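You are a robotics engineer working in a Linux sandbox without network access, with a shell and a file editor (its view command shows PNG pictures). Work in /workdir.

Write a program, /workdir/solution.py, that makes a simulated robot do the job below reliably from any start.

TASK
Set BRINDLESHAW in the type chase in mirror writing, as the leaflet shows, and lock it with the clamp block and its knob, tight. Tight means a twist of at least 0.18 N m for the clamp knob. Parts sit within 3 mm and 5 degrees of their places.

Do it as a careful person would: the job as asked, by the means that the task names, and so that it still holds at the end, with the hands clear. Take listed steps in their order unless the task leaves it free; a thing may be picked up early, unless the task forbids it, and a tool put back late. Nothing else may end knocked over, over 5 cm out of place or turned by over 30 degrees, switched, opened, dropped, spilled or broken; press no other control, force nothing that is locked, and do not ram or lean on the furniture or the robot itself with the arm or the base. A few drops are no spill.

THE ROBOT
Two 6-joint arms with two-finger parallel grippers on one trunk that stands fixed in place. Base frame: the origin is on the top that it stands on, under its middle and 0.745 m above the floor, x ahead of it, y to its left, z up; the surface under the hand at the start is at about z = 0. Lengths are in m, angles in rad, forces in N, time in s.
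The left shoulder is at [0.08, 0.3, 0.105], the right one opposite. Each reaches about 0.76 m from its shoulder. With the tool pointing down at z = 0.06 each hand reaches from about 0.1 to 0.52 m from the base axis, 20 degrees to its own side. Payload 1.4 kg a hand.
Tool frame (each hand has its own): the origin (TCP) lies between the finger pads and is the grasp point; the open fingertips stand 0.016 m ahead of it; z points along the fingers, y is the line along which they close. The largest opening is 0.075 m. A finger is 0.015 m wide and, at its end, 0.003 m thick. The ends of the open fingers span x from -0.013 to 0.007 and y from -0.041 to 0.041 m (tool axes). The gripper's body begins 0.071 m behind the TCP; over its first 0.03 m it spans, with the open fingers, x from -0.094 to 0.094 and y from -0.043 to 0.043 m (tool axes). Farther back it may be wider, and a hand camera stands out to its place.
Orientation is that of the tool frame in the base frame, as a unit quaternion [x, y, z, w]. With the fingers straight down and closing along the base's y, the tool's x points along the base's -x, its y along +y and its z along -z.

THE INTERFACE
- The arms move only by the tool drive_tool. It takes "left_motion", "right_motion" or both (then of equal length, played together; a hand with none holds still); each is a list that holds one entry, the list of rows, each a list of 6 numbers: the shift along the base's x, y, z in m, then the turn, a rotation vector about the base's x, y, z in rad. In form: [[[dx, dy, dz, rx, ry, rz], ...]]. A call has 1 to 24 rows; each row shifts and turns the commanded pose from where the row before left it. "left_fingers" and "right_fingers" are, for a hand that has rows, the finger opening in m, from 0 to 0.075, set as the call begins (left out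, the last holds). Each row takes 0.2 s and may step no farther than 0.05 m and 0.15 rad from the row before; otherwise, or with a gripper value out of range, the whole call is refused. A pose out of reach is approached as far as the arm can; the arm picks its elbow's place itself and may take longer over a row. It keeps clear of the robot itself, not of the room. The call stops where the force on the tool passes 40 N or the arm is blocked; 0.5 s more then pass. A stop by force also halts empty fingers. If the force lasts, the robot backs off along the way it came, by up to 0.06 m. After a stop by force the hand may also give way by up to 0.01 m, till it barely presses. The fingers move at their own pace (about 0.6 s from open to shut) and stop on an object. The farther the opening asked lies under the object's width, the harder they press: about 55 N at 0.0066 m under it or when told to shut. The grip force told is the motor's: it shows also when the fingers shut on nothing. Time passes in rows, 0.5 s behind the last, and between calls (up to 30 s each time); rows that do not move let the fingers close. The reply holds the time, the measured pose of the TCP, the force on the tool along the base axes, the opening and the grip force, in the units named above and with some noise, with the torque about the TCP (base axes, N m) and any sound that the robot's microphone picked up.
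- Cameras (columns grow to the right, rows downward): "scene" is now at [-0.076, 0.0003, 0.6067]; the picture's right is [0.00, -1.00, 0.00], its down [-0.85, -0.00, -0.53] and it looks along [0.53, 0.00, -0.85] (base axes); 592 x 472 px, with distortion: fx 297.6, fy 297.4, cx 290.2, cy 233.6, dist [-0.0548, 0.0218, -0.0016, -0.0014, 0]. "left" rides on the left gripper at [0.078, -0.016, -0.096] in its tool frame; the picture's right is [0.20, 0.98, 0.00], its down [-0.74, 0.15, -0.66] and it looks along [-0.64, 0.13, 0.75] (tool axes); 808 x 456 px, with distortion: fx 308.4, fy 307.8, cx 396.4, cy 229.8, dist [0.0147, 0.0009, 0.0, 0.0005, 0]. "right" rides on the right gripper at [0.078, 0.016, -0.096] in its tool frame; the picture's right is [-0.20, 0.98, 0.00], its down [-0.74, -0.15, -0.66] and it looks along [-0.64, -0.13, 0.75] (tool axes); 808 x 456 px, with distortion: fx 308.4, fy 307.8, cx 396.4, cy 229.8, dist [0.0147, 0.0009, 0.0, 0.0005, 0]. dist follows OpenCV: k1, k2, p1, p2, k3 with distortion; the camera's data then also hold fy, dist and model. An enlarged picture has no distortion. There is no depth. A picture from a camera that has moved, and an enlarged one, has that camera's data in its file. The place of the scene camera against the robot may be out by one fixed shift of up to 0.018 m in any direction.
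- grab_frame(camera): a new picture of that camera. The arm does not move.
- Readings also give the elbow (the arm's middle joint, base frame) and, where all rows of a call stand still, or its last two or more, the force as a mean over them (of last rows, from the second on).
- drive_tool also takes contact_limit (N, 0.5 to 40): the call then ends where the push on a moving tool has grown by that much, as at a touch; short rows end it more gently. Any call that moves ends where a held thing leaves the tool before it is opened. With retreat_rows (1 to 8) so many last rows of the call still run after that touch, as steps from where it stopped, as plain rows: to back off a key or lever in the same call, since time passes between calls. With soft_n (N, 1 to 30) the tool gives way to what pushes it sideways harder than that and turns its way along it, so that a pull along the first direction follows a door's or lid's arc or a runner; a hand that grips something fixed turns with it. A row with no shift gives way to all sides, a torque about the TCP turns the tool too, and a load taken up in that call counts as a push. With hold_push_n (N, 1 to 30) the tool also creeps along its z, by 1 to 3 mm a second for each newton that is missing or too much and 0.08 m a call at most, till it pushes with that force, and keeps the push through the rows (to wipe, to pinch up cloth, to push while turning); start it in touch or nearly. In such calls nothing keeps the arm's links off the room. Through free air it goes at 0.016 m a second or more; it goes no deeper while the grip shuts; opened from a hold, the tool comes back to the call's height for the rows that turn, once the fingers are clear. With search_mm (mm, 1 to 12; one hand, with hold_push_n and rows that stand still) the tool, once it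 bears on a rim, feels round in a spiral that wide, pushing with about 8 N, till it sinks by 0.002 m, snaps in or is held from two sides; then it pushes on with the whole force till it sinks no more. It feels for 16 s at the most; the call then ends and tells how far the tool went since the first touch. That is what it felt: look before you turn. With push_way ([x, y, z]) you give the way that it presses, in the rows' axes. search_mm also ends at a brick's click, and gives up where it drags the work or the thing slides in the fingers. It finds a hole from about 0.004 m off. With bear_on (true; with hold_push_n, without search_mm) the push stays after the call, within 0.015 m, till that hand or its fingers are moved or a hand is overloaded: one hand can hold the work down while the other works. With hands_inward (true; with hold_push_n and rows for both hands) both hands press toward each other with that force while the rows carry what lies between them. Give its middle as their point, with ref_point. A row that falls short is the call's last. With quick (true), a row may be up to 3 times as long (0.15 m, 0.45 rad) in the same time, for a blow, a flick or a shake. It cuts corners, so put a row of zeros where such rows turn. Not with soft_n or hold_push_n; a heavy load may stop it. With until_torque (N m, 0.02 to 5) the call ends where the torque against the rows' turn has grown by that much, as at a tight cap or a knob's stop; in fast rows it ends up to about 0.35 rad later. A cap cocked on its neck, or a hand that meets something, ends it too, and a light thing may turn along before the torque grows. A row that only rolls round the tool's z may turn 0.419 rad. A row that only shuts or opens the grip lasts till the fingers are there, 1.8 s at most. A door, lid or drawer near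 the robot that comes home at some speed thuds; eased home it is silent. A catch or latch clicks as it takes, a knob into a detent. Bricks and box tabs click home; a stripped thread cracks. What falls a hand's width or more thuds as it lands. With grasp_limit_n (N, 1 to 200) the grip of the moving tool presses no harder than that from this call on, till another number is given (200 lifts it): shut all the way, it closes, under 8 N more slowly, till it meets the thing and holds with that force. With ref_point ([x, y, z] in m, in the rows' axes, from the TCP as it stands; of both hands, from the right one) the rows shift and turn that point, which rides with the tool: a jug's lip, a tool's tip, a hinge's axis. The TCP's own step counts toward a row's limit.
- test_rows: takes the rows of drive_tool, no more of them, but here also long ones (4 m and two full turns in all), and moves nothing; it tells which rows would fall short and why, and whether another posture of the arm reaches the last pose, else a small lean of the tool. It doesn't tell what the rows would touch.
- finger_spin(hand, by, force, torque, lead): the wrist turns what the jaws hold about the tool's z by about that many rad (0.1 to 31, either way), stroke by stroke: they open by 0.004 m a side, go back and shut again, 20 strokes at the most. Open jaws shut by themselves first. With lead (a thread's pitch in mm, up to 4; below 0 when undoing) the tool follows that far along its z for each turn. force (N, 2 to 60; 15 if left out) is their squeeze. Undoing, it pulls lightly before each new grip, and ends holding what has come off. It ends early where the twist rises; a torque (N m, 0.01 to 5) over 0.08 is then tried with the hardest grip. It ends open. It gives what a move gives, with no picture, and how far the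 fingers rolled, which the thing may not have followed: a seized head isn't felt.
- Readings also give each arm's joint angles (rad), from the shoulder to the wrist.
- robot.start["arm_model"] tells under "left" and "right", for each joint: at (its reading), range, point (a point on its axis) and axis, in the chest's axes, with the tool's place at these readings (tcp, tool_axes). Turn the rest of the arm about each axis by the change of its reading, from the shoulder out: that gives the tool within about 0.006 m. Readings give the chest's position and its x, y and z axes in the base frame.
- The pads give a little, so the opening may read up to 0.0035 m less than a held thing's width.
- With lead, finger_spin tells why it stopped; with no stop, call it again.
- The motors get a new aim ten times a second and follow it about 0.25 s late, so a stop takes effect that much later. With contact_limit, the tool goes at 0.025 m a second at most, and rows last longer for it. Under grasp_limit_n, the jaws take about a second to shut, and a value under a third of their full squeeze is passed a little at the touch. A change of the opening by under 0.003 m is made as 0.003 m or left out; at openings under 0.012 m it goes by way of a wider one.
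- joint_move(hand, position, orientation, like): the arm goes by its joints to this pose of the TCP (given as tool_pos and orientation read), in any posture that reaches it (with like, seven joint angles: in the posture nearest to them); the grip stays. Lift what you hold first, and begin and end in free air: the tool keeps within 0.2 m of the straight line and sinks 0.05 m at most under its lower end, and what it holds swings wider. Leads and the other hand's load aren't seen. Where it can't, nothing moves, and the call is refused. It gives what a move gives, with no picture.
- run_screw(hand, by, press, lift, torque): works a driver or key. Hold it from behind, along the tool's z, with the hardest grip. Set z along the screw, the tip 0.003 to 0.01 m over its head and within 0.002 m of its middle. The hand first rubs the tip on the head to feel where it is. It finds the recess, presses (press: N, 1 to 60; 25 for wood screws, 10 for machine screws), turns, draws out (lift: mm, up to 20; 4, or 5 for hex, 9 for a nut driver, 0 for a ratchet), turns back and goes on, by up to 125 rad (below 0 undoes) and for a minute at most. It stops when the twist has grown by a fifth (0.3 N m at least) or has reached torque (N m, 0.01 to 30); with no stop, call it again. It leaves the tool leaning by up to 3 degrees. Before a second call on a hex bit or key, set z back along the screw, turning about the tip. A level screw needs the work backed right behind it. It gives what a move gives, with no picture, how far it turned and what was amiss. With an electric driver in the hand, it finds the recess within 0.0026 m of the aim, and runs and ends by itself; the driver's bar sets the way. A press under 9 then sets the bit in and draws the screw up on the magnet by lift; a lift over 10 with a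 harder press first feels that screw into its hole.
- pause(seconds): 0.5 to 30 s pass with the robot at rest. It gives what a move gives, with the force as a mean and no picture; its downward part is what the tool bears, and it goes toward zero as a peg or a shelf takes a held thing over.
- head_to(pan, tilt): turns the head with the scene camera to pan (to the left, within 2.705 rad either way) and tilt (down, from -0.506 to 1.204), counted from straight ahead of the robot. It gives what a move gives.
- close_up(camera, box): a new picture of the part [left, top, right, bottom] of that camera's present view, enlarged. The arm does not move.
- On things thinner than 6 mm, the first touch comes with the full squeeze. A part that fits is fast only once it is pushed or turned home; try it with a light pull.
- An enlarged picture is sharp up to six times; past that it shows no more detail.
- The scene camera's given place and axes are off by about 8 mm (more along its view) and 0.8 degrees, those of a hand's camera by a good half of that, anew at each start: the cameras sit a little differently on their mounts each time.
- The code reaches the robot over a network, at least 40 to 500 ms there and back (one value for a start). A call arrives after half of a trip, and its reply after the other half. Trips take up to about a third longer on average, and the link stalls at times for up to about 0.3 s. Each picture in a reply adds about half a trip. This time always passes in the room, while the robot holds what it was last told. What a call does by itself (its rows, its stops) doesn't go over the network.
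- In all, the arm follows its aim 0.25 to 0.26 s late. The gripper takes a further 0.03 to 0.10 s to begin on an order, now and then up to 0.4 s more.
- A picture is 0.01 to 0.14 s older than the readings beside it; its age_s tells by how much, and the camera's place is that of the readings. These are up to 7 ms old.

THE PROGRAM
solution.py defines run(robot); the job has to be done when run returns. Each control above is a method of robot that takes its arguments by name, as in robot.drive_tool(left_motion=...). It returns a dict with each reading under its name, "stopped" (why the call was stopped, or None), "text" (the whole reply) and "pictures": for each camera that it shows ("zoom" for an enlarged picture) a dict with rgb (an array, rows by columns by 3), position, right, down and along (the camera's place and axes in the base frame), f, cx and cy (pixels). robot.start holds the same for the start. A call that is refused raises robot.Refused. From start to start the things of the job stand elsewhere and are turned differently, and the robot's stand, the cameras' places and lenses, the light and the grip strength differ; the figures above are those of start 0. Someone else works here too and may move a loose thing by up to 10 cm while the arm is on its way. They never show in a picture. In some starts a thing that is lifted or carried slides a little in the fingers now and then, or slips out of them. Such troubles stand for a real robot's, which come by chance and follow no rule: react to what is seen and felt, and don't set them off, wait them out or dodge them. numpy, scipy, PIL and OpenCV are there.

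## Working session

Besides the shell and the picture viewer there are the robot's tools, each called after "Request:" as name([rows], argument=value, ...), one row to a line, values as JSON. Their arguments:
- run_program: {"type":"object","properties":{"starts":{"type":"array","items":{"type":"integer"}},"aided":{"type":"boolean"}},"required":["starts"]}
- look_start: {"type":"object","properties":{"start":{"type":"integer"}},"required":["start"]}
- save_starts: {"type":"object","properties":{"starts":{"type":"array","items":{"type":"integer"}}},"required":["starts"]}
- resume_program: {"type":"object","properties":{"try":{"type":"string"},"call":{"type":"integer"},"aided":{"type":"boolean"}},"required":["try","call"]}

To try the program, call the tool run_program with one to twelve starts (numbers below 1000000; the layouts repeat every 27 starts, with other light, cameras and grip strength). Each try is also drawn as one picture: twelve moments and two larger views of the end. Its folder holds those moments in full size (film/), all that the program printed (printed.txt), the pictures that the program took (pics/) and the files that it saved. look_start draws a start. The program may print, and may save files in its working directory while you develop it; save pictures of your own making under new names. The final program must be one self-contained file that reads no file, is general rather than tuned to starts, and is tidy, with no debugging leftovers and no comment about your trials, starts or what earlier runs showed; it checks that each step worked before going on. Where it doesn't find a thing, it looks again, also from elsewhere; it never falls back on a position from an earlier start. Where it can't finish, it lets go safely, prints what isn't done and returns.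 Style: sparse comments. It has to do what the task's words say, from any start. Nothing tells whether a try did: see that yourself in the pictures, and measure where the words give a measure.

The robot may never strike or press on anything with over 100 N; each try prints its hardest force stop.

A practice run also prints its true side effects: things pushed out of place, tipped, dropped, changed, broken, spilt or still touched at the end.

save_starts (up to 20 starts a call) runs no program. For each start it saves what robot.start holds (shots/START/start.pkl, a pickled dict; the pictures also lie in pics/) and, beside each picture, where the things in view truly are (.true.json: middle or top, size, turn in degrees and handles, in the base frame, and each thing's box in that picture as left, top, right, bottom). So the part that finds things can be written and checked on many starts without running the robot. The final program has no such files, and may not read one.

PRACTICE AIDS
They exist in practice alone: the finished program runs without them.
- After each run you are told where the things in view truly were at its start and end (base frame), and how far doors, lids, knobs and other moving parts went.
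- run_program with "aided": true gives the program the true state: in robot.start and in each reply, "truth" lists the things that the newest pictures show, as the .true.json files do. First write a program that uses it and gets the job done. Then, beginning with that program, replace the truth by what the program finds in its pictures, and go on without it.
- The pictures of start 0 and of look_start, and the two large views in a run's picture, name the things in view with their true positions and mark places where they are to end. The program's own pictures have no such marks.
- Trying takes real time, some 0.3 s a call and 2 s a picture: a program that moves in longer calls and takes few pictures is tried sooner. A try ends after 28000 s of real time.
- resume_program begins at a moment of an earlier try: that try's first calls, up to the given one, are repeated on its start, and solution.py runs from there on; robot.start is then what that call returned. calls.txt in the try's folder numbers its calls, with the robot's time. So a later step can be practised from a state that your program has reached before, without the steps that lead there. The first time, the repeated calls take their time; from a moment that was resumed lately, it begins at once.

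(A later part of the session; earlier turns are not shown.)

```bash
cd /workdir && cat src/sight.py src/plan.py
```

```text
HALF_TURN = pose(r=(0, 0, math.pi))
TRAY_FLOOR = 4 * MM
SYMMETRIC = "IHSN"
SPOTTERS = {"chase": (spot_chase, 0.13), "block": (spot_block, 0.06), "knob": (spot_knob, 0.045)}
SPOT_ERROR = {"chase": (0.012, 0.005, 0.05), "card": (0.015, 0.015, 0.04), "block": (0.005, 0.004, 0.1),
              "knob": (0.004, 0.004, 0.08)}
# Places that are lighter on a part than on the same part turned by half a turn.
LIGHT_MARKS = {"block": np.column_stack([ring(-HOLE_X, 1.5 * MM, 6), np.full(6, BLOCK[2])]),
               "chase": np.vstack([np.linspace((STUD_X, 0, 0.026), (STUD_X, 0, 0.038), 12),
                                   np.linspace((-0.03, -0.029, FLOOR), (0.03, -0.029, FLOOR), 12)])}


def apart(a, b):
    return np.linalg.norm(a[:2, 3] - b[:2, 3])


class Sight:
    """Finds and follows the things in the pictures of all three cameras."""

    def __init__(self, robot):
        self.robot, self.world = robot, World()
        self.head = Head(robot, self.world)
        self.arms = [Arm(robot, self.world, hand) for hand in SIDE]
        self.row, self.facing, self.clutter = {}, {}, []

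    def look(self, camera, at=None, size=0.0, card=True):
        view = camera.view(at, size)
        solids = MAST + [s for arm in self.arms for s in arm.solids()[:5 if arm is camera else None]]
        view.hide(grown(solids, 0.012) + (card_solids(self.world["card"]) if card and "card" in self.world else []))
        return view

    def covers(self, camera, name):
        """The solids that may cover a thing."""
        w, solids = self.world, []
        if "chase" in w and name != "card":
            solids += [s for part, t in self.row.items() if part != name for s in solids_of(part, w["chase"] @ t)]
            solids += solids_of("chase", w["chase"])[1:] if name != "chase" else []
        if camera in self.arms and camera.holds not in (None, name):
            solids += solids_of(camera.holds, camera.tool @ camera.in_hand)
        return grown(solids, 0.5 * MM)

    def fit(self, views, name, t, cov, pivot=(0, 0, 0)):
        anchor = self.world["chase"] if name == "chase" and name in self.world else t
        covers = [(inv(anchor) @ frame, low, high) for frame, low, high in self.covers(views[0].camera, name)]

        def model(eye):
            e = edges_of(name, eye)
            return e[~shadowed(e[:, :3] + (eye - e[:, :3]) * 0.004, eye, covers)]
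        fit = track(views, model, t, cov, pivot, 60)
        show(name, views, model, fit.pose)
        return fit

    def take_in(self, view, name, fit):
        w, camera = self.world, view.camera
        if name == "card":
            fit = fit._replace(info=np.linalg.solve(np.eye(6) + 100 * fit.info @ w.NOISE, fit.info), pull=np.zeros(6))
        if name == "knob" and name in w:
            w.value[name] = w[name] @ pose(r=(0, 0, yaw_of(inv(w[name]) @ fit.pose)))
            w.loosen(name, [0, 0, 0, 0, 0, 0.1])
        if name not in w or w.surprise(camera, name, fit) > 40:
            note("NEW" if name not in w else f"MOVED {w.surprise(camera, name, fit):.0f}", name)
            level = TRAY_FLOOR * (self.wood_around(view, fit.pose, 0.022) > 0.5 and name in WIDTH)
            w.put(name, pose((*fit.pose[:2, 3], level), (0, 0, yaw_of(fit.pose))), standing(0.05, 0.3))
        w.observe(camera, name, fit)
        self.facing[name] = yaw_of(w[name])
        check(camera, name, w)

    def follow(self, name, views):
        """Refines a thing's pose, if the views show it about where it is believed to be."""
        w, camera = self.world, views[0].camera
        fit = self.fit(views, name, w[name], 2 * w.seen_from(camera, w[name], name)[1])
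        note("follow", name, round(fit.support, 2), fit.count, difference(w[name], fit.pose, np.zeros(3)) * U)
        if fit.support < 0.52 or fit.count < 30:
            return False
        self.take_in(views[0], name, fit)
        return True

    def verify(self, name, t, views):
        """The fit of a thing that was spotted at t, or None if its edges are not there."""
        camera = views[0].camera
        cov = self.world.seen_from(camera, t)[1]
        along, across, turn = SPOT_ERROR.get(name, (0.001, 0.001, 0.06))
        ray = apply(inv(t), camera.eye[:3, 3])
        ray = np.r_[ray / ray[2], 0, 0, 0]
        cov = np.diag([along ** 2, across ** 2, 1e-7, cov[3, 3], cov[4, 4], turn ** 2]) + cov[2, 2] * np.outer(ray, ray)
        if name == "chase" and self.row and math.cos(yaw_of(t) - self.facing[name]) < 0:
            t, cov = t @ HALF_TURN, cov * np.outer(*[(-1, -1, 1, -1, -1, 1)] * 2)
        fit = self.fit(views, name, t, cov)
        if name in LIGHT_MARKS and fit.support > 0.4 and not (name == "chase" and self.row):
            contrast = self.mark_contrast(views, name, fit.pose)
            note("contrast", round(float(contrast), 2))
            if abs(contrast) < 0.2:
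                return None
            if contrast < 0:
                fit = self.fit(views, name, fit.pose @ HALF_TURN, np.diag(np.diag(cov)) / 4)
        note("verify", camera.name, name, round(fit.support, 2), fit.count, difference(t, fit.pose, np.zeros(3)) * U)
        return fit if fit.support > 0.6 and fit.count >= 30 else None

    def confirm(self, name, t, views):
        fit = self.verify(name, t, views)
        if fit:
            self.take_in(views[0], name, fit)
        return bool(fit)

    @staticmethod
    def mark_contrast(views, name, t):
        """Above zero if a part lies the way round that t has it."""
        points = np.array([apply(t, LIGHT_MARKS[name]), apply(t @ HALF_TURN, LIGHT_MARKS[name])])
        for view in views:
            rgb, seen = view.colours(points)
            if seen.all(0).sum() >= 6:
                light = np.log(rgb[:, seen.all(0), 0] + 20)
                return (light[0] - light[1]).mean()
        return 0.0

    @staticmethod
    def wood_around(view, t, radius):
        rgb, seen = view.colours(apply(t, np.column_stack([ring(0, radius, 36), np.zeros(36)]))[None])
        return ((rgb[..., 0] > 1.45 * rgb[..., 2]) & seen).sum() / max(seen.sum(), 1)

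    def read_letters(self, view, middle, half, wanted):
        w, eye, fits = self.world, view.eye, {}
        found = [f for f in read_type(view, TRAY_FLOOR, middle, half) if f[0] > 0.42]
        turns = [np.exp(1j * yaw_of(t)) for score, letter, t in found if score > 0.6 and letter not in SYMMETRIC + "C"]
        for score, letter, t in found:
            if letter in fits or letter not in wanted or letter in self.row:
                continue
            if score < 0.7 and (letter in w and apart(w[letter], t) > 0.05
                                or any(apart(t, u) < 0.015 for other, u in w.things().items() if other != letter)):
                continue
            if letter in SYMMETRIC:
                if letter not in self.facing and not turns:
                    continue
                if math.cos(yaw_of(t) - self.facing.get(letter, np.angle(sum(turns)))) < 0:
                    t = t @ HALF_TURN
            fit = self.verify(letter, t, [view])
            if fit:
                fits[letter] = fit
        for letter, fit in fits.items():
            self.take_in(view, letter, fit._replace(pose=view.eye @ inv(eye) @ fit.pose))
        return set(fits)

    def scan(self, camera, wanted):
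        """Looks for things all over a camera's view and tells which of them it saw."""
        view, seen = self.look(camera, card="card" not in wanted), set()
        if "card" in wanted:
            if camera is self.head and any(self.confirm("card", t, [view]) for _, t in spot_card(view)):
                seen.add("card")
            if "card" in self.world:
                view.hide(card_solids(self.world["card"]))
        for name, (spot, size) in SPOTTERS.items():
            if name in wanted and any(self.confirm(name, t, [self.look(camera, t[:3, 3], size), view])
                                      for _, t in spot(view)[:2]):
                seen.add(name)
        if wanted & set(WIDTH):
            for middle, half in spot_warm(view)[:3]:
                seen |= self.read_letters(self.look(camera, middle, half + 0.015), middle, half, wanted - seen)
        return seen

    def sight_held(self, arm, view):
        """Refines where the held part sits in the hand; False if it is not seen there."""
        name, t = arm.holds, arm.tool @ arm.in_hand
        for scale in (1, 3):
            spread = np.array([0.8 * MM * scale, 0.5 * MM, 0.8 * MM * scale, 0.01, 0.03 * scale, 0.01])
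            if name == "knob":
                spread[[1, 3, 5]] = spread[0], spread[4], 0.1
            elif abs(arm.in_hand[1, 1]) < 0.5:
                spread = spread[[1, 0, 2, 4, 3, 5]]
            fit = self.fit([view], name, t, np.diag(spread) ** 2, (0, 0, 0.017))
            note("held", name, round(fit.support, 2), fit.count, difference(t, fit.pose, np.zeros(3)) * U)
            if fit.support > 0.45 and fit.count >= 20:
                arm.in_hand = inv(arm.tool) @ fit.pose
                return True
        return False


GRIP_LOW = 11.9 * MM
CARRY = 0.054
FINGER_SIDE = np.vstack([np.linspace(a, b, 25) for a, b in (((7, 0, -8), (7, 0, 16)), ((7, 0, 16), (-5.3, 0, 16)),
                                                             ((-5.3, 0, 16), (-25, 0, -8)))]) * MM
# Turn about the part's z, lean about the closing line, and how little that way of holding is liked.
SETTING_GRIPS = ((0, 0, 0), (0, -0.18, 0.1), (0, 0.2, 0.3), (0, -0.35, 0.3), (math.pi, -0.35, 0.6), (math.pi, -0.2, 1.2))
KNOB_LEANS = (0, -0.3, 0.3)
MOVING_GRIPS = tuple((turn, lean, 0.3 + abs(lean)) for turn in np.arange(4) * math.pi / 2 for lean in (0, -0.35, 0.3))


def finger_reach(t, top):
    """The fingers' lowest point in a part's frame, and from where to where along x they reach below top."""
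    p = apply(t, FINGER_SIDE)
    low = p[p[:, 2] < max(top, p[:, 2].min() + MM)]
    return p[:, 2].min(), low[:, 0].min(), low[:, 0].max()


@lru_cache(None)
def grasp(name, turn, lean, setting):
    """The tool in a part's frame. For setting, the fingers keep clear of the part's neighbour in the row."""
    t = pose(r=rot((0, 0, turn * setting)) @ rot((math.pi, 0, 0)) @ rot((0, lean, 0)))
    low = KNOB_NECK if name == "knob" else GRIP_LOW if setting else 9 * MM
    t[2, 3] = low - finger_reach(t, 0)[0]
    _, back, front = finger_reach(t, min(size_of(name)[2], SHOULDER))
    if name != "knob" or lean:
        t[0, 3] = -(back + front) / 2
    if name != "knob" and setting:
        t[0, 3] = min(t[0, 3], size_of(name)[0] / 2 - front - 1.3 * MM)
    return t if setting else pose(r=(0, 0, turn)) @ t


def grips(name, setting):
    if name == "knob":
        table = [(turn, lean, abs(lean)) for turn in np.arange(12) * math.pi / 6 for lean in KNOB_LEANS]
    else:
        table = SETTING_GRIPS if setting else [g for g in MOVING_GRIPS if name != "block" or abs(math.sin(g[0])) < 0.5]
    return [(grasp(name, turn, lean, setting), cost) for turn, lean, cost in table]


def width_in(name, g):
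    return 2 * KNOB_R if name == "knob" else np.abs(g[:2, 1]) @ size_of(name)[:2]


def carried(t):
    return lift(CARRY - t[2, 3]) @ t


def perch(hand, heading, radius=0.2, z=0.155):
    a = SIDE[hand] * heading
    return pose((0.06 + radius * math.cos(a), 0.3 * SIDE[hand] + radius * math.sin(a), z),
                rot((0, 0, a)) @ rot((0, math.pi, 0)))


class Planner(Sight):
    """Chooses grips, places and ways that the arms can take without touching anything."""
    MARGIN = 0.012

    def other(self, arm):
        return self.arms[arm is self.arms[0]]

    def fixtures(self):
        return MAST + (card_solids(self.world["card"]) if "card" in self.world else [])

    def clearance(self, arm, q, opening, solids):
        own = arm.solids(q, opening)
        return min(distance(points_of(own[1:]), solids), distance(points_of(own[6:]), own[:3]) + 0.004)

    def rest(self, arm):
        """Joints at which an arm is out of the other's way."""
        choices = [arm.joints(perch(arm.name, heading)) for heading in (0.9, 1.3, 0.5, 0.1)]
        return next((q for q in choices if self.clearance(arm, q, 0.04, self.fixtures()) > 0.03), choices[-1])

    def strain(self, arm, t):
        """How near a tool pose takes an arm to its limits: 0 with room to spare, None beyond them."""
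        q = arm.joints(t)
        room = min((q - Q_LOW).min(), (Q_HIGH - q).min(), (q[2] - 0.45) / 2)
        return None if room < 0.06 else max(0.25 - room, 0) * 4 + max(0.8 - q[2], 0) * 5

    def effort(self, arm, t, g, solids, opening):
        """The cost of holding a part at t by the grip g and of lifting it from there, or None if it cannot be done."""
        tools = [t @ g, carried(t) @ g]
        strains = [self.strain(arm, tool) for tool in tools]
        if None in strains:
            return None
        room = min(self.clearance(arm, arm.joints(tool), opening, solids) for tool in tools)
        return None if room < self.MARGIN - 0.004 else max(strains) + 40 * max(0.03 - room, 0)

    def surroundings(self, arm):
        other = self.other(arm)
        return self.fixtures() + other.solids(self.rest(other), 0.04)

    def crowding(self, arm, name, g):
        """A cost for open fingers that would come down on or near other things."""
        w = self.world
        fingers = points_of(arm.solids(arm.joints(w[name] @ g), width_in(name, g) + 0.016)[-2:])
        near = [s for other, t in w.things().items() if other != name for s in solids_of(other, t)]
        return 1000 * max(0.003 - distance(fingers, near), 0)

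    def ways_to_hold(self, name, t, setting):
        """(cost, arm, grip) for all that can take a part at t, the cheapest first."""
        found = []
        for arm in self.arms:
            solids = self.surroundings(arm)
            for g, cost in grips(name, setting):
                effort = self.effort(arm, t, g, solids, width_in(name, g) + 0.016)
                if effort is not None:
                    found.append((cost + effort, arm, g))
        return sorted(found, key=lambda way: way[0])

    def arc(self, arm, at, g):
        """(cost, first, last): the headings between which an arm can best turn the knob at a place, clockwise."""
        solids, step, best = self.surroundings(arm), math.pi / 18, None
        efforts = [self.effort(arm, pose(at, (0, 0, -k * step)), g, solids, 0.045) for k in range(36)]
        for k in range(36):
            span = list(takewhile(lambda effort: effort is not None, (efforts[(k + j) % 36] for j in range(14))))
            for n in range(4, len(span) + 1):
                way = max(span[:n]) + 2.5 / (n - 1), -k * step, -(k + n - 1) * step
                best = min(best or way, way)
        return best

    def spots(self, name, near):
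        """Free places on the top, the nearest to a point first."""
        things = self.world.things()
        known = [t[:2, 3] for t in things.values()] + [(0.06, 0.3), (0.06, -0.3)] + [xy for xy, _ in self.clutter]
        hull = cv2.convexHull(np.float32(known))
        solids = [s for other, t in things.items() if other != name for s in solids_of(other, t)]
        solids += MAST + [(pose((0.06, y, 0)), (-0.06, -0.11, 0), (0.06, 0.11, 0.1)) for y in (-0.3, 0.3)]
        grid = np.stack(np.meshgrid(np.arange(-0.1, 0.5, 0.02), np.arange(-0.6, 0.61, 0.02)), -1).reshape(-1, 2)
        room = 0.03 + size_of(name)[0] / 2
        for xy in grid[np.argsort(np.linalg.norm(grid - near, axis=1))]:
            if (cv2.pointPolygonTest(hull, tuple(map(float, xy)), True) > 0.01
                    and distance(np.array([(*xy, 0.01)]), solids) > room
                    and all(np.linalg.norm(xy - at) > radius + room - 0.012 for at, radius in self.clutter)):
                yield xy

    def relay(self, name, arm, g, onward, near):
        """(cost, pose) of a place where an arm can put a part down for one of the onward ways to take it up."""
        solids = {a: self.surroundings(a) for a in self.arms}
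        opening, best = width_in(name, g) + 0.016, None
        for count, xy in enumerate(self.spots(name, near)):
            for yaw in np.arange(12) * math.pi / 6:
                t = pose((*xy, 0), (0, 0, yaw))
                if self.strain(arm, t @ g) is None:
                    continue
                for cost, taker, h in onward:
                    if self.strain(taker, t @ h) is None or best and cost > best[0]:
                        continue
                    efforts = self.effort(arm, t, g, solids[arm], opening), self.effort(taker, t, h, solids[taker], opening)
                    if None not in efforts:
                        total = cost + sum(efforts) + np.linalg.norm(xy - near)
                        best = min(best or (total, t), (total, t), key=lambda b: b[0])
            if best and (best[0] < onward[0][0] + 0.35 or count > 30):
                break
        return best

    def path(self, arm, a, b):
        """Joint steps from a to b on which the tool does not sag."""
        ends = [forward(arm.name, q + arm.error) for q in (a, b)]
        steps = []
        for s in np.linspace(0, 1, int(np.abs(b - a).max() / 0.07) + 2)[1:]:
            q = a + s * (b - a)
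            t = forward(arm.name, q + arm.error)
            level = inverse(arm.name, lift(max(ends[0][2, 3] + s * (ends[1] - ends[0])[2, 3] - t[2, 3], 0)) @ t)
            if np.abs(level - arm.error - q).max() < 0.5:
                q = np.clip(level - arm.error, np.minimum(Q_LOW + 0.02, q), np.maximum(Q_HIGH - 0.02, q))
            steps.append(q)
        return steps

    def route(self, arm, goal):
        """Joint steps to the goal: straight if that is free, otherwise by two trees that grow from both ends."""
        solids = self.fixtures() + self.other(arm).solids()
        opening = max(arm.opening, 0.045)
        need = min(0.025, *(self.clearance(arm, q, opening, solids) - 0.002 for q in (arm.q, goal)))

        def free_steps(a, b):
            return list(takewhile(lambda q: self.clearance(arm, q, opening, solids) > need, self.path(arm, a, b)))

        def joined(a, b):
            return len(free_steps(a, b)) == len(self.path(arm, a, b))
        rng, ways = np.random.default_rng(0), [[[arm.q]], [[goal]]]
        stops = [arm.q, goal] if joined(arm.q, goal) else None
        for k in range(300):
            if stops:
                break
            q = inverse(arm.name, perch(arm.name, 0, rng.uniform(0.12, 0.33), rng.uniform(0.075, 0.16)))
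            q[0] = rng.uniform(min(arm.q[0], goal[0]) - 0.6, max(arm.q[0], goal[0]) + 0.6)
            q[5] = rng.uniform(-1.9, 1.9)
            if (q < Q_LOW + 0.06).any() or (q > Q_HIGH - 0.06).any():
                continue
            ends = []
            for tree in ways[::1 - 2 * (k % 2)]:
                way = min(tree, key=lambda way: np.linalg.norm((way[-1] - q) * (1, 1, 1, 1, 1, 0.4)))
                steps = free_steps(way[-1], q)
                if not steps:
                    break
                tree.append(way + steps[-1:])
                ends.append(tree[-1])
                if len(ends) == 2 and np.abs(steps[-1] - q).max() < 1e-3:
                    first, second = ends[::1 - 2 * (k % 2)]
                    stops = first + second[-2::-1]
                q = steps[-1]
        if not stops:
            raise Trouble(f"no free way for the {arm.name} arm")
        steps, k = [], 0
        while k < len(stops) - 1:
            j = next(j for j in range(len(stops) - 1, k, -1) if j == k + 1 or joined(stops[k], stops[j]))
            steps, k = steps + self.path(arm, stops[k], stops[j]), j
        note("route", arm.name, len(stops) - 2, len(steps), round(need, 3))
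        return steps
```

```bash
cd /workdir && cat src/job.py src/devlog.py src/parts.py
```

```text
WORD = "BRINDLESHAW"
SLIDE = 6 * MM
TIGHT = 0.4


def place_of(name):
    """Where a part belongs, in the frame of the chase."""
    if name == "block":
        return pose((STUD_X - HOLE_X, 0, FLOOR))
    if name == "knob":
        return pose((STUD_X, 0, FLOOR + BLOCK[2]))
    k = WORD.index(name)
    play = (1.6 + 0.05 * k) * MM
    return pose((CHANNEL_END - play - sum(WIDTH[c] for c in WORD[:k]) - WIDTH[name] / 2, 0, FLOOR))


class Job(Planner):
    def go(self, arm, q, fingers=None):
        arm.reset_aim()
        steps = self.route(arm, q)
        arm.move(steps[:-1] + [q + arm.lead(q - arm.q)] * 2, fingers=fingers)

    def travel(self, arm, t, fingers=None):
        self.park(self.other(arm))
        self.go(arm, arm.joints(t), fingers)

    def park(self, arm):
        q = self.rest(arm)
        if np.abs(q - arm.q).max() > 0.1:
            self.go(arm, q)

    def viewpoints(self):
        """Moves the head and the arms from one place to look from to the next."""
        for pan in (0, 0.8, -0.8):
            self.head.turn(pan)
            yield self.head
        for headings in ((0.9, 0.1, -0.7), (1.7, -1.4)):
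            for arm in self.arms:
                self.park(arm)
            for pan in (-0.8, 0, 0.8, 1.7, -1.7):
                self.head.turn(pan)
                yield self.head
            for arm in self.arms:
                for heading in headings:
                    try:
                        self.park(self.other(arm))
                        q = arm.joints(perch(arm.name, heading))
                        if self.clearance(arm, q, arm.opening, self.fixtures()) > 0.02:
                            self.go(arm, q)
                            yield arm
                    except Trouble:
                        continue
                    self.head.turn(SIDE[arm.name] * 0.8)
                    yield self.head

    def search(self, *names):
        known = self.world.things
        if set(names) <= set(known()):
            return
        for camera in self.viewpoints():
            self.scan(camera, {*WIDTH, *SPOTTERS, "card"} - set(known()) - set(self.row) - {a.holds for a in self.arms})
            if set(names) <= set(known()):
                return
        raise Trouble("not found: " + ", ".join(set(names) - set(known())))

    def survey(self):
        w, everything = self.world, {*WIDTH, *SPOTTERS, "card"}
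        for arm in self.arms:
            arm.calibrate()
        for pan in (0, 0.8, -0.8, -1.7, -2.6, 1.7, 2.6):
            if abs(pan) < 1 or "card" not in w:
                self.head.turn(pan)
                self.scan(self.head, everything - set(w.things()) | {"card"})
        for arm in self.arms:
            self.park(arm)
        for arm in self.arms:
            for heading in (0.9, 0.1, -0.7):
                q = arm.joints(perch(arm.name, heading))
                if self.clearance(arm, q, arm.opening, self.fixtures()) > 0.03:
                    self.go(arm, q)
                    if not arm.calibrated:
                        arm.calibrate()
                    self.scan(arm, everything - {"card"})
            self.park(arm)
        for pan in (-0.8, 0, 0.8):
            self.head.turn(pan)
            self.scan(self.head, everything - set(w.things()) | {"card", "chase"})
            self.map_clutter(self.look(self.head))

    def map_clutter(self, view):
        g = Ground(view, 0.008, 0.015)
        warm = g.tint((1, 0, -1))
        for i, j in np.argwhere(g.seen & (warm > g.usual(warm) + 0.09)):
            xy = g.low + g.step * np.array([j, i])
            if min(apart(pose((*xy, 0)), t) for t in self.world.things().values()) < 0.12:
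                self.clutter.append((xy, 0.012))

    def spot_again(self, arm, name):
        """Looks at a thing from close by; if it is not there, searches for it."""
        w = self.world
        at = apply(w[name], (0, 0, 0.015))
        if name == "chase":
            views = [self.look(arm, apply(arm.tool, (0, 0, 0.03)), 0.05), self.look(arm)]
            seen = self.follow(name, views)
        elif name in WIDTH:
            seen = name in self.read_letters(self.look(arm, at, 0.045), at, 0.04, set(WIDTH))
        else:
            seen = self.follow(name, [self.look(arm, at, 0.045)])
        if not seen and name not in self.scan(arm, {name}):
            w.forget(name)
            raise Trouble(f"{name} is not where it was")

    def goal(self, name):
        return self.world["chase"] @ place_of(name)

    def ways_to_set(self, name):
        """(cost, arm, grip) for all that can put a part in its place, the cheapest first."""
        if name != "knob":
            return self.ways_to_hold(name, self.goal(name), True)
        arcs = [(arm, lean, self.arc(arm, self.goal(name)[:3, 3], grasp(name, 0, lean, True)))
                for arm in self.arms for lean in KNOB_LEANS]
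        return sorted(((arc[0] + abs(lean) + 0.1 * (k % 3 > 0), arm, grasp(name, k * math.pi / 6, lean, True))
                       for arm, lean, arc in arcs if arc for k in range(12)), key=lambda way: way[0])

    def choose(self, name):
        """The arm and the grip with which to take a part up."""
        here = self.world[name]
        ways = [(cost + effort, arm, g) for cost, arm, g in self.ways_to_set(name)
                for effort in [self.effort(arm, here, g, self.surroundings(arm), 0.04)] if effort is not None]
        ways = sorted(((cost + self.crowding(arm, name, g), arm, g) for cost, arm, g in ways), key=lambda way: way[0])
        if ways and ways[0][0] < 2.5:
            note("direct", name, ways[0][1].name, round(ways[0][0], 2), rotvec(ways[0][2]))
            return ways[0][1:]
        firsts = sorted(((cost + self.crowding(arm, name, g), arm, g)
                         for cost, arm, g in self.ways_to_hold(name, here, False)), key=lambda way: way[0])
        for cost, arm, g in firsts[:6]:
            relay = self.relay_for(name, arm, g)
            if relay and not (ways and ways[0][0] < cost + relay[0] + 1):
                note("relay", name, arm.name, round(cost, 2), rotvec(g), round(relay[0], 2), relay[1][:2, 3] * 1e3)
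                return arm, g
        if ways or firsts:
            return (ways or firsts)[0][1:]
        raise Trouble(f"no arm can take {name}")

    def relay_for(self, name, arm, g):
        onward = self.ways_to_set(name)[:4]
        return self.relay(name, arm, g, onward, self.goal(name)[:2, 3]) if onward else None

    def pick(self, name):
        w = self.world
        self.search(name, "chase")
        arm, g = self.choose(name)
        width, planned = width_in(name, g), w[name]
        self.travel(arm, carried(planned) @ g, fingers=width + 0.024)
        self.spot_again(arm, name)
        if name == "knob":
            g = pose(r=(0, 0, yaw_of(planned) - yaw_of(w[name]))) @ g
        if apart(planned, w[name]) > 0.03 or self.effort(arm, w[name], g, self.surroundings(arm), 0.04) is None:
            raise Trouble(f"{name} lies elsewhere")
        above = size_of(name)[2] + 0.005 - finger_reach(g, 0)[0]
        for _ in range(3):
            arm.settle(lift(above) @ w[name] @ g, tries=2)
            wanted = w[name] @ g
            if not self.follow(name, [self.look(arm, apply(w[name], (0, 0, 0.015)), 0.03)]):
                raise Trouble(f"{name} is not under the hand")
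            if name == "knob":
                g = pose(r=(0, 0, yaw_of(wanted) - yaw_of(w[name] @ g))) @ g
            if np.linalg.norm(difference(lift(above) @ w[name] @ g, arm.tool, np.zeros(3))[:2]) < 0.9 * MM:
                break
        arm.line(w[name] @ g)
        note("at grasp", difference(w[name] @ g, arm.tool, np.zeros(3)) * U)
        arm.grip(max(width - 0.008, 0), 5)
        note("gripped", arm.opening, arm.squeeze)
        if abs(arm.opening - width) > 0.004 or arm.squeeze < 15:
            raise Trouble(f"{name} is not between the fingers")
        arm.holds, arm.in_hand = name, inv(arm.tool) @ w[name]
        arm.in_hand[1, 3] -= apply(arm.in_hand, (0, 0, 0.015))[1]
        arm.line(lift(CARRY - w[name][2, 3]) @ arm.tool, 0.012)
        w.forget(name)
        self.check_held(arm)
        return arm

    def check_held(self, arm, view=None):
        view = view or self.look(arm, apply(arm.tool @ arm.in_hand, (0, 0, 0.012)), 0.03 + 0.02 * (arm.holds == "block"))
        if not self.sight_held(arm, view):
            raise Trouble(f"{arm.holds} is not seen in the hand")

    def release(self, arm):
        arm.relax()
        name, t = arm.holds, arm.tool @ arm.in_hand
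        arm.grip(arm.opening + 0.01)
        arm.holds = None
        arm.line(lift(CARRY - t[2, 3] + 0.004) @ arm.tool, 0.01)
        return name, t

    def set_down(self, arm):
        """Puts the held part on a free place, from where it can be taken another way."""
        w, name = self.world, arm.holds
        for _ in range(4):
            relay = self.relay_for(name, arm, inv(arm.in_hand))
            if not relay:
                raise Trouble(f"no place to put {name} down")
            t = relay[1]
            self.travel(arm, carried(t) @ inv(arm.in_hand))
            view = self.look(arm, t[:3, 3], 0.06)
            if max(self.wood_around(view, t, radius) for radius in (0.012, 0.025, 0.035)) < 0.15:
                break
            self.clutter.append((t[:2, 3], 0.012))
        self.check_held(arm)
        arm.line(lift(0.01) @ t @ inv(arm.in_hand), 0.01)
        arm.line(lift(-0.002) @ t @ inv(arm.in_hand), 0.004)
        _, t = self.release(arm)
        w.put(name, pose((*t[:2, 3], 0), (0, 0, yaw_of(t))), standing(0.003, 0.04))
        self.facing[name] = yaw_of(t)
        self.spot_again(arm, name)

    def held_in_chase(self, arm):
        """Looks at the chase and at the held part, and tells how the part lies in the chase."""
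        views = [self.look(arm, apply(arm.tool, (0, 0, 0.02)), 0.045)]
        self.check_held(arm, views[0])
        if not self.follow("chase", views + [self.look(arm)]):
            raise Trouble("the chase is not under the hand")
        t = inv(self.world["chase"]) @ arm.tool @ arm.in_hand
        note("IN CHASE", difference(place_of(arm.holds), t, np.zeros(3)) * U, arm.force)
        return t

    def tool_for(self, arm, t):
        return self.world["chase"] @ t @ inv(arm.in_hand)

    def felt_in_chase(self, arm):
        return (inv(self.world["chase"]) @ arm.tool @ arm.in_hand)[:3, 3]

    def hover(self, arm, t, tolerance):
        """Holds the part still at t in the chase's frame, within the tolerances along x and y."""
        for k in range(6):
            arm.settle(self.tool_for(arm, t), min(tolerance), 3)
            miss = difference(pose(t[:3, 3]), pose(self.held_in_chase(arm)[:3, 3]), np.zeros(3))
            if (np.abs(miss[:2]) < np.add(tolerance, 0.1 * MM * k)).all():
                return
        raise Trouble(f"{arm.holds} does not come to rest over its place")

    def approach(self, arm, t):
        self.travel(arm, self.tool_for(arm, carried(t)))
        self.spot_again(arm, "chase")
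        self.check_held(arm)

    def set_letter(self, arm):
        name = arm.holds
        place = place_of(name)
        free = min([place[0, 3] - 2 * MM] + [t[0, 3] - (WIDTH[c] + WIDTH[name]) / 2 for c, t in self.row.items()])
        back = pose((free - SLIDE + 2 * MM, 0, FLOOR))
        self.approach(arm, back)
        for _ in range(4):
            self.hover(arm, lift(0.015) @ back, (2 * MM, 0.9 * MM))
            arm.line(self.tool_for(arm, lift(MM) @ back))
            if self.felt_in_chase(arm)[2] < FLOOR + 0.0045:
                break
            arm.line(lift(0.012) @ arm.tool)
        else:
            raise Trouble(f"{name} does not go into the chase")
        self.slide(arm)
        self.leave_in_chase(arm)

    def slide(self, arm):
        """Moves the held letter along the chase's floor to its place."""
        place = place_of(arm.holds)
        tolerance = (0.7 if arm.holds == WORD[-1] else 1.3) * MM
        ahead, looked = 1.5 * MM, False
        for _ in range(9):
            short = place[0, 3] - self.felt_in_chase(arm)[0]
            note("slide", round(short * 1e3, 1), round(ahead * 1e3, 1), self.felt_in_chase(arm)[1:] * 1e3 - (0, 12.4), arm.force)
            if abs(short) > tolerance:
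                if short * ahead < 0:
                    ahead = math.copysign(MM, short)
                arm.line(self.tool_for(arm, pose((ahead, 0, MM)) @ place), 0.003)
                ahead, looked = ahead + math.copysign(0.8 * MM, short), False
            elif looked:
                break
            else:
                arm.relax()
                self.held_in_chase(arm)
                looked = True

    def leave_in_chase(self, arm):
        w = self.world
        name, t = self.release(arm)
        x = (inv(w["chase"]) @ t)[0, 3]
        self.row[name] = pose((x, 0, FLOOR))
        views = [self.look(arm, apply(t, (0, 0, 0.02)), 0.04), self.look(arm)]
        self.follow("chase", views)
        fit = self.fit(views[:1], name, w["chase"] @ self.row[name], np.diag([MM, MM / 2, MM / 2, 0.01, 0.01, 0.02]) ** 2)
        miss = difference(w["chase"] @ place_of(name), fit.pose, np.zeros(3))
        note("SET", name, round(fit.support, 2), fit.count, miss * U)
        self.row[name] = pose((place_of(name)[0, 3] + miss[0], 0, FLOOR))

    def set_block(self, arm):
        place = place_of("block")
        self.approach(arm, place)
        for _ in range(5):
            self.hover(arm, lift(STUD_TOP - FLOOR + 0.003) @ place, (0.5 * MM, 0.5 * MM))
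            arm.line(self.tool_for(arm, lift(STUD_TOP - FLOOR - 0.008) @ place), 0.003)
            if self.felt_in_chase(arm)[2] < STUD_TOP - 0.004:
                break
            arm.line(lift(0.008) @ arm.tool)
        else:
            raise Trouble("the block does not go over the stud")
        arm.line(self.tool_for(arm, lift(-MM) @ place), 0.004)
        note("block down", self.felt_in_chase(arm) * 1e3)
        self.leave_in_chase(arm)

    def knob_arc(self, arm):
        g = inv(arm.in_hand)
        return self.arc(arm, self.goal("knob")[:3, 3], pose(r=(0, 0, -yaw_of(g))) @ g)

    def set_knob(self, arm):
        _, first, last = self.knob_arc(arm)

        def on_stud(height):
            return pose((STUD_X, 0, STUD_TOP + height), (0, 0, first - yaw_of(inv(arm.in_hand)) - yaw_of(self.world["chase"])))
        self.approach(arm, on_stud(0))
        self.hover(arm, on_stud(0.003), (0.5 * MM, 0.5 * MM))
        arm.line(self.tool_for(arm, on_stud(-0.004)), 0.003)
        self.tighten(arm, first, last)

    def tighten(self, arm, first, last):
        """Runs the knob down the stud stroke by stroke, with a light grip, and then turns it tight."""
        w, g = self.world, inv(arm.in_hand)
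        g = pose(r=(0, 0, -yaw_of(g))) @ g
        w.put("knob", arm.tool @ arm.in_hand, standing(0.002, 0.1) + (0, 0, 0.001, 0, 0, 0))
        arm.holds = None

        def heading():
            middle = (first + last) / 2
            return middle + math.remainder(yaw_of(arm.tool) - middle, 2 * math.pi)

        def sweep(a, b, z=0.0):
            return arm.along([pose(w["knob"][:3, 3] + (0, 0, z), (0, 0, yaw)) @ g
                              for yaw in np.linspace(a, b, int(abs(a - b) / 0.11) + 2)])

        def regrip(force, look):
            w["knob"][2, 3] -= PITCH * (first - heading()) / (2 * math.pi)
            arm.grip(2 * KNOB_R + 0.014, 2)
            arm.move(sweep(heading(), first))
            if look:
                w.loosen("knob", [MM, MM, MM / 2, 0, 0, 0.1])
                if not self.follow("knob", [self.look(arm, apply(w["knob"], (0, 0, 0.015)), 0.04)]):
                    raise Trouble("the knob is not on the stud")
            wanted = pose(w["knob"][:3, 3], (0, 0, first)) @ g
            note("knob", w["knob"][:3, 3] * 1e3, "miss", difference(wanted, arm.tool, np.zeros(3)) * U)
            if np.linalg.norm((wanted - arm.tool)[:3, 3]) > 2.5 * MM:
                arm.line(wanted)
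            arm.grip(0, 6, grasp_limit_n=force)

        def turn_tight():
            twists = [0.0]
            for yaw in np.arange(first, max(last, first - 0.8), -0.035):
                arm.move(sweep(yaw, yaw - 0.035)[-1:] * 2)
                twists.append(arm.twist)
                note("final", round(heading() - first, 3), arm.force, arm.twist, (arm.aim - arm.q) * 1e3, state())
                if np.mean(twists[-3:]) > TIGHT or len(twists) > 5 and np.mean(twists[-3:]) < 0.13:
                    break
            return np.mean(twists[-3:]) > TIGHT

        def state():
            return str([(t["yaw"], t["centre"]) for n, t in LOG.truth.items() if "knob" in n or "chase" in n])
        for stroke in range(int(60 / (first - last))):
            stopped = arm.drive(sweep(first, last, -0.002 * (stroke == 0)), until_torque=0.17)
            note("stroke", stroke, bool(stopped), round(heading() - last, 2), arm.force, arm.twist, state())
            if stopped and stroke:
                regrip(200, True)
                if turn_tight():
                    break
            regrip(12, stroke % 4 == 0)
        arm.relax()
        arm.grip(2 * KNOB_R + 0.014, 4, grasp_limit_n=200)
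        self.row["knob"] = place_of("knob")
        arm.line(lift(0.04) @ arm.tool, 0.01)

    def can_set(self, arm):
        name, g = arm.holds, inv(arm.in_hand)
        if name == "knob":
            return abs(g[2, 1]) < 0.1 and self.knob_arc(arm) is not None
        low, _, front = finger_reach(g, SHOULDER)
        note("grip low, front", round(low * 1e3, 1), round((size_of(name)[0] / 2 - front) * 1e3, 1))
        return (abs(g[1, 1]) > 0.9 and 9.5 * MM < low < 17 * MM and front < size_of(name)[0] / 2 + 0.3 * MM
                and self.effort(arm, self.goal(name), g, self.surroundings(arm), 0.03) is not None)

    def recover(self):
        for arm in self.arms:
            if arm.holds and arm.squeeze < 10:
                self.world.forget(arm.holds)
                arm.holds = None
            if not arm.holds and arm.tool[2, 3] < 0.06:
                arm.grip(max(arm.opening + 0.01, 0.035))
            if arm.tool[2, 3] < 0.075:
                arm.drive(arm.straight(lift(0.082 - arm.tool[2, 3]) @ arm.tool, 0.01))

    def bring(self, name):
        for _ in range(6):
            try:
                arm = next((arm for arm in self.arms if arm.holds), None) or self.pick(name)
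                self.search("chase")
                if not self.can_set(arm):
                    self.set_down(arm)
                    continue
                {"block": self.set_block, "knob": self.set_knob}.get(name, self.set_letter)(arm)
                return True
            except Trouble as trouble:
                note("TROUBLE", str(trouble))
                self.recover()
        return False


def run(robot):
    job = Job(robot)
    job.survey()
    for name in PARTS:
        if not job.bring(name):
            print("Not done:", name)
            break
    for arm in job.arms:
        job.park(arm)
    job.head.turn(math.atan2(job.world["chase"][1, 3], job.world["chase"][0, 3]))


import pickle as _pickle, time as _time
np.set_printoptions(precision=4, suppress=True, linewidth=170)


class _Logged:
    """Development only: records every call and reply."""
    def __init__(self, robot):
        self._r = robot
        self.start = robot.start
        self.Refused = robot.Refused
        self._f = open("log.pkl", "wb")
        self.n = 0
        self.truth = {}
        self._put("start", {}, robot.start)

    def _put(self, name, args, r):
        for t in r.get("truth") or []:
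            self.truth[t["name"]] = t
        lite = {k: v for k, v in r.items() if k != "pictures"}
        lite["pictures"] = {c: {k: v for k, v in p.items() if k != "rgb"} for c, p in (r.get("pictures") or {}).items()}
        _pickle.dump((self.n, name, args, lite), self._f)
        self._f.flush()

    def note(self, tag, **kw):
        _pickle.dump((self.n, "note", dict(tag=tag, **kw), {}), self._f)
        self._f.flush()

    def __getattr__(self, name):
        fn = getattr(self._r, name)
        def call(**kw):
            r = fn(**kw)
            self.n += 1
            self._put(name, kw, r)
            return r
        return call


_run = run


def run(robot):
    t0 = _time.time()
    lg = _Logged(robot)
    globals()["LOG"] = lg
    try:
        _run(lg)
    except Exception as e:
        import traceback
        traceback.print_exc(file=_notes)
        _notes.flush()
        print("CRASH", repr(e)[:200])
    finally:
        print("real seconds", round(_time.time() - t0), "cpu", round(_time.process_time()), "calls", lg.n, "troubles at", _troubles)


U = np.array([1e3, 1e3, 1e3, 57.3, 57.3, 57.3])
_notes = open("notes.txt", "w")


_troubles = []


def note(*a):
    if a[0] == "TROUBLE":
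        _troubles.append(LOG.n)
    print(LOG.n, *[np.array2string(np.asarray(v), precision=1, floatmode="fixed") if isinstance(v, (np.ndarray, list)) else v for v in a], file=_notes, flush=True)


def show(tag, views, model, t):
    for k, v in enumerate(views):
        im = np.ascontiguousarray(v.rgb[:, :, ::-1].astype(np.uint8))
        if v.hidden is not None:
            cv2.drawContours(im, cv2.findContours((v.hidden > 0.5).astype(np.uint8), cv2.RETR_LIST, cv2.CHAIN_APPROX_SIMPLE)[0], -1, (255, 0, 255), 1)
        e = model(apply(inv(t), v.eye[:3, 3]))
        for u in v.project(apply(t, e[:, :3])):
            if abs(u).max() < 3000:
                cv2.circle(im, tuple(np.round(u * 8).astype(int).tolist()), 10, (0, 255, 0), -1, cv2.LINE_AA, 3)
        cv2.imwrite(f"fit_{LOG.n:04d}_{tag}_{k}.jpg", im)


def _short(n):
    n = n.split()
    return n[1].upper() if n[0] == "letter" else n[0] if n[-1] == "tray" else {"leaflet": "card"}.get(n[-1], n[-1])


def true_pose(name):
    for n, t in LOG.truth.items():
        if _short(n) == name:
            return pose((*t["centre"][:2], t["foot_top_z"][0]), (0, 0, math.radians(t["yaw"])))


def check(camera, name, w):
    t = true_pose(name)
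    if t is not None:
        d = difference(t, w[name], np.zeros(3)) * U
        note("   truth", name, d[[0, 1, 2, 5]], "WRONG" if np.abs(d[:2]).max() > 45 or (abs(d[5]) > 10 and name != "knob") else "")

PARTS = [*WORD, "block", "knob"]
```

View /workdir/start0/pics/000_scene.png

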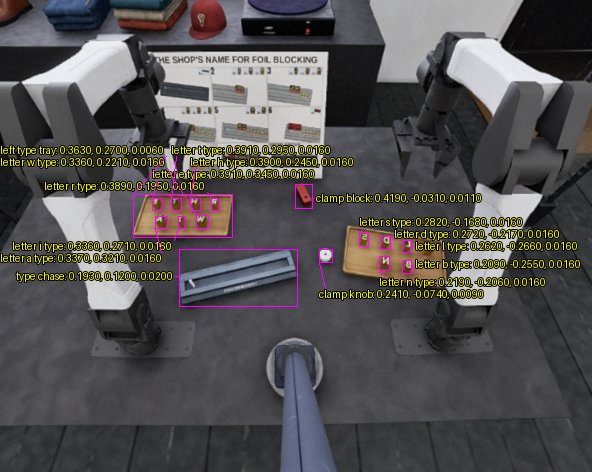

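```bash
cd /workdir && ls runs | tail -30; cat an29.py; cat an26.py; cat replay.py; cat src/e9.py; cat offline.py
```

```text
010_start36
010_start38
010_start39
011_start18
011_start29
011_start33
012_start0
012_start3
013_start1
013_start17
014_start1
014_start17
014_start3
015_start17
015_start3
016_start0
016_start1
016_start11
016_start12
016_start2
016_start3
016_start4
016_start5
016_start6
016_start7
016_start8
016_start9
017_start1
017_start5
017_start7
exec(open('dev.py').read())
def cases():
    out=[]
    for s in (1,5,7):
        last=None
        for n,name,args,r in load(f'runs/017_start{s}'):
            if r.get('pictures'): last=(list(r['pictures'].values())[0],r.get('truth'))
            if 't' in r: rd=r
            if name=='note' and args['tag']=='view':
                tr=[t for t in last[1] if short(t['name'])==args['letter']]
                out.append(dict(s=s,n=n,pic=last[0],truth=tr[0] if tr else None,read=rd,all=last[1],**args))
    return out
if __name__=='__main__':
    C=cases()
    for c in C:
        if c['tool'] is None: print(c['s'],c['n'],c['letter'],c['truth'])
    F=[c['pic']['file'] for c in C if c['s']==1 and c['letter'] in 'RILNH' or c['s']==5 and c['letter'] in 'I']
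    print(len(F)); mont(F[:20],'v/a.png',4,0.55)
# true places of the parts in the chase at the end of runs
import sys
exec(open('dev.py').read())
WORD="BRINDLESHAW"
def design(name):
    if name=='block': return STUD_X-HOLE_X
    if name=='knob': return STUD_X
    k=WORD.index(name); return CHANNEL_END-0.0003*(k+1)-sum(WIDTH[c] for c in WORD[:k])-WIDTH[name]/2
for d in sorted(glob.glob(sys.argv[1]+'*'),key=lambda s:int(s.split('start')[1])):
    T={}; Z={}
    for n,name,args,r in load(d):
        tr={short(t['name']):t for t in r.get('truth') or []}
        if 'chase' in tr: C=tpose(tr['chase'])
        for k,t in tr.items(): T[k]=tpose(t)
    C=T['chase']; s=''
    for p in [*WORD,'block','knob']:
        if p in T:
            t=inv(C)@T[p]; e=(t[0,3]-design(p))*1e3
            s+=f" {p[0]}{e:+.1f}" if abs(e)<9 and abs(t[1,3])<0.01 else f" {p[0]} -- "
            if abs(e)<9 and p!='knob' and abs(math.atan2(t[1,0],t[0,0]))>0.05: s+='(%.0f)'%math.degrees(math.atan2(t[1,0],t[0,0]))
    print(d[-7:],s,'knob z %.0f'%(T['knob'][2,3]*1e3) if 'knob' in T else '')
"""Replays a logged run through a solution file. usage: from replay import *; g=loadsol(path); replay(g,dir)"""
import os,sys,pickle,glob,numpy as np
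from PIL import Image
class Diverged(BaseException): pass
class Fake:
    class Refused(Exception): pass
    def __init__(s,d,upto=10**9):
        s.d=d; s.calls=[]; s.upto=upto
        import devutil
        s.calls=[c for c in devutil.load(d) if c[1]!='note']
        s.k=0; s.truth={}; s.n=0; s.start=s.full(s.calls[0])
    def full(s,c):
        n,name,a,r=c; r=dict(r)
        for t in r.get('truth') or []: s.truth[t['name']]=t
        pics={}
        for cam,p in r['pictures'].items():
            pics[cam]=dict(p,rgb=p['rgb'])
        r['pictures']=pics
        return r
    def __getattr__(s,name):
        def call(**kw):
            s.k+=1
            if s.k>=len(s.calls) or s.k>s.upto: raise Diverged('end')
            c=s.calls[s.k]
            if c[1]!=name: raise Diverged(f'{s.k}: {name} vs {c[1]}')
            s.n=c[0]
            return s.full(c)
        return call
def loadsol(path,notes='/dev/null'):
    src=open(path).read().replace('open("notes.txt", "w")',f'open("{notes}", "w")')
    g={'__name__':'sol'}; exec(compile(src,path,'exec'),g)
    g['show']=lambda *a:None
    return g
def replay(g,d,upto=10**9):
    r=Fake(d,upto); g['LOG']=r
    try: g['_run'](r)
    except Diverged as e: print(d,'diverged',e,file=sys.stderr)
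    return r


def run(robot):
    job = Job(robot)
    job.survey()
    w = job.world
    rng = np.random.default_rng(int(abs(w["chase"][0, 3]) * 1e5))
    for k, name in enumerate("BRINDLEH"):
        try:
            home = w[name]
            arm = job.pick(name)
            g = inv(arm.in_hand)
            if k % 4 == 3:
                spots = [home[:2, 3]]
            else:
                spots = list(job.spots(name, np.array([0.25, 0.3 * SIDE[arm.name]])))[:40:3]
            t = None
            for xy in spots:
                for yaw in rng.permutation(12) * math.pi / 6:
                    tilt = [(0, 0, 0), (0, 0.6, 0), (0.6, 0, 0), (0, -0.6, 0)][k % 4]
                    u = pose((*xy, 0), (0, 0, yaw)) @ pose(r=tilt)
                    if t is None and job.effort(arm, carried(u), g, job.surroundings(arm), 0.04) is not None:
                        t = carried(u)
            if t is None:
                t = carried(home)
            job.travel(arm, t @ g)
            if k % 4 == 0:
                arm.drive([arm.aim + np.array([0.05 * j, 0, 0, 0, 0, 0]) for j in range(1, 5)], fingers=0.045)
            else:
                arm.grip(0.045)
            arm.holds = None
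            note("DROPPED", name, t[:3, 3] * 1e3)
            LOG.note("dropped", letter=name, at=t)
            at = np.r_[t[:2, 3], 0.01]
            job.clutter.append((at[:2], 0.05))
            seen = 0
            for yaw in np.arange(6) * math.pi / 3:
                u = pose((*at[:2], 0.09), rot((0, 0, yaw)) @ rot((0, math.pi, 0)))
                if seen < 3 and job.strain(arm, u) is not None and job.clearance(arm, arm.joints(u), 0.075, job.surroundings(arm)) > 0.02:
                    job.travel(arm, u, 0.075)
                    v = job.look(arm, at, 0.09)
                    LOG.note("view", letter=name, eye=v.eye, at=at, tool=arm.tool)
                    seen += 1
            job.park(arm)
            job.head.turn(math.atan2(at[1], at[0] + 0.1))
            job.look(job.head)
            v = job.look(job.head, at, 0.09)
            LOG.note("view", letter=name, eye=v.eye, at=at, tool=None)
            note("truth", [t for n, t in LOG.truth.items() if _short(n) == name].__repr__())
        except Trouble as e:
            note("TROUBLE", str(e))
            job.recover()
"""Planning without the simulator: ideal arms, true places."""
import pickle,sys,os,time,glob,json
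import numpy as np
from lay import layout
np.set_printoptions(precision=3, suppress=True, linewidth=170)
for f in 'kin view track models solids find world sight plan job'.split():
    exec(compile(open(f'src/{f}.py').read(),f'src/{f}.py','exec'))
U=np.array([1e3]*3+[57.3]*3)
VERB=[False]
def note(*a):
    if VERB[0]: print('   ',*a)
def show(*a): pass
def check(*a): pass
GRID={'left':dict(E=(-75,27),T=(-25,27),H=(25,27),R=(75,27),A=(-50,-27),I=(0,-27),W=(50,-27)),'right':dict(S=(-75,27),D=(-25,27),L=(25,27),C=(75,27),N=(-25,-27),B=(25,-27))}
def P(t): return pose((*t['centre'][:2],0),(0,0,math.radians(t['yaw'])))
def merged(s):
    T=layout(s)
    for d in glob.glob('runs/*_start*'):
        if int(d.split('start')[1])%27==s and os.path.exists(d+'/log.pkl'):
            first={}
            with open(d+'/log.pkl','rb') as f:
                while True:
                    try: n,name,args,r=pickle.load(f)
                    except Exception: break
                    if n>70: break
                    for t in r.get('truth') or []: first.setdefault(t['name'],t)
            for k,t in first.items(): T.setdefault(k,t)
    return T
def full(s):
    T=merged(s); out={}
    for n,k in (('type chase','chase'),('clamp block','block'),('clamp knob','knob'),('leaflet','card')):
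        if n in T: out[k]=P(T[n])
    for side,g in GRID.items():
        tr=None
        for c,xy in g.items():
            n=f'letter {c.lower()} type'
            if n in T: tr=P(T[n])@pose((-xy[0]*MM,-xy[1]*MM,0))
        if tr is not None:
            for c,xy in g.items(): out[c]=tr@pose((xy[0]*MM,xy[1]*MM,0.004))
    return out
def layouts():
    if not os.path.exists('layouts.pkl'):
        pickle.dump({s:full(s) for s in range(27)},open('layouts.pkl','wb'))
    return {s:W for s,W in pickle.load(open('layouts.pkl','rb')).items() if 'chase' in W}
class Fake:
    def __init__(s): s.start=pickle.load(open('shots/0/start.pkl','rb'))
def make(W,cls=None):
    j=(cls or Job)(Fake())
    for k,t in W.items(): j.world.put(k,t,standing(0.001,0.01))
    return j
```

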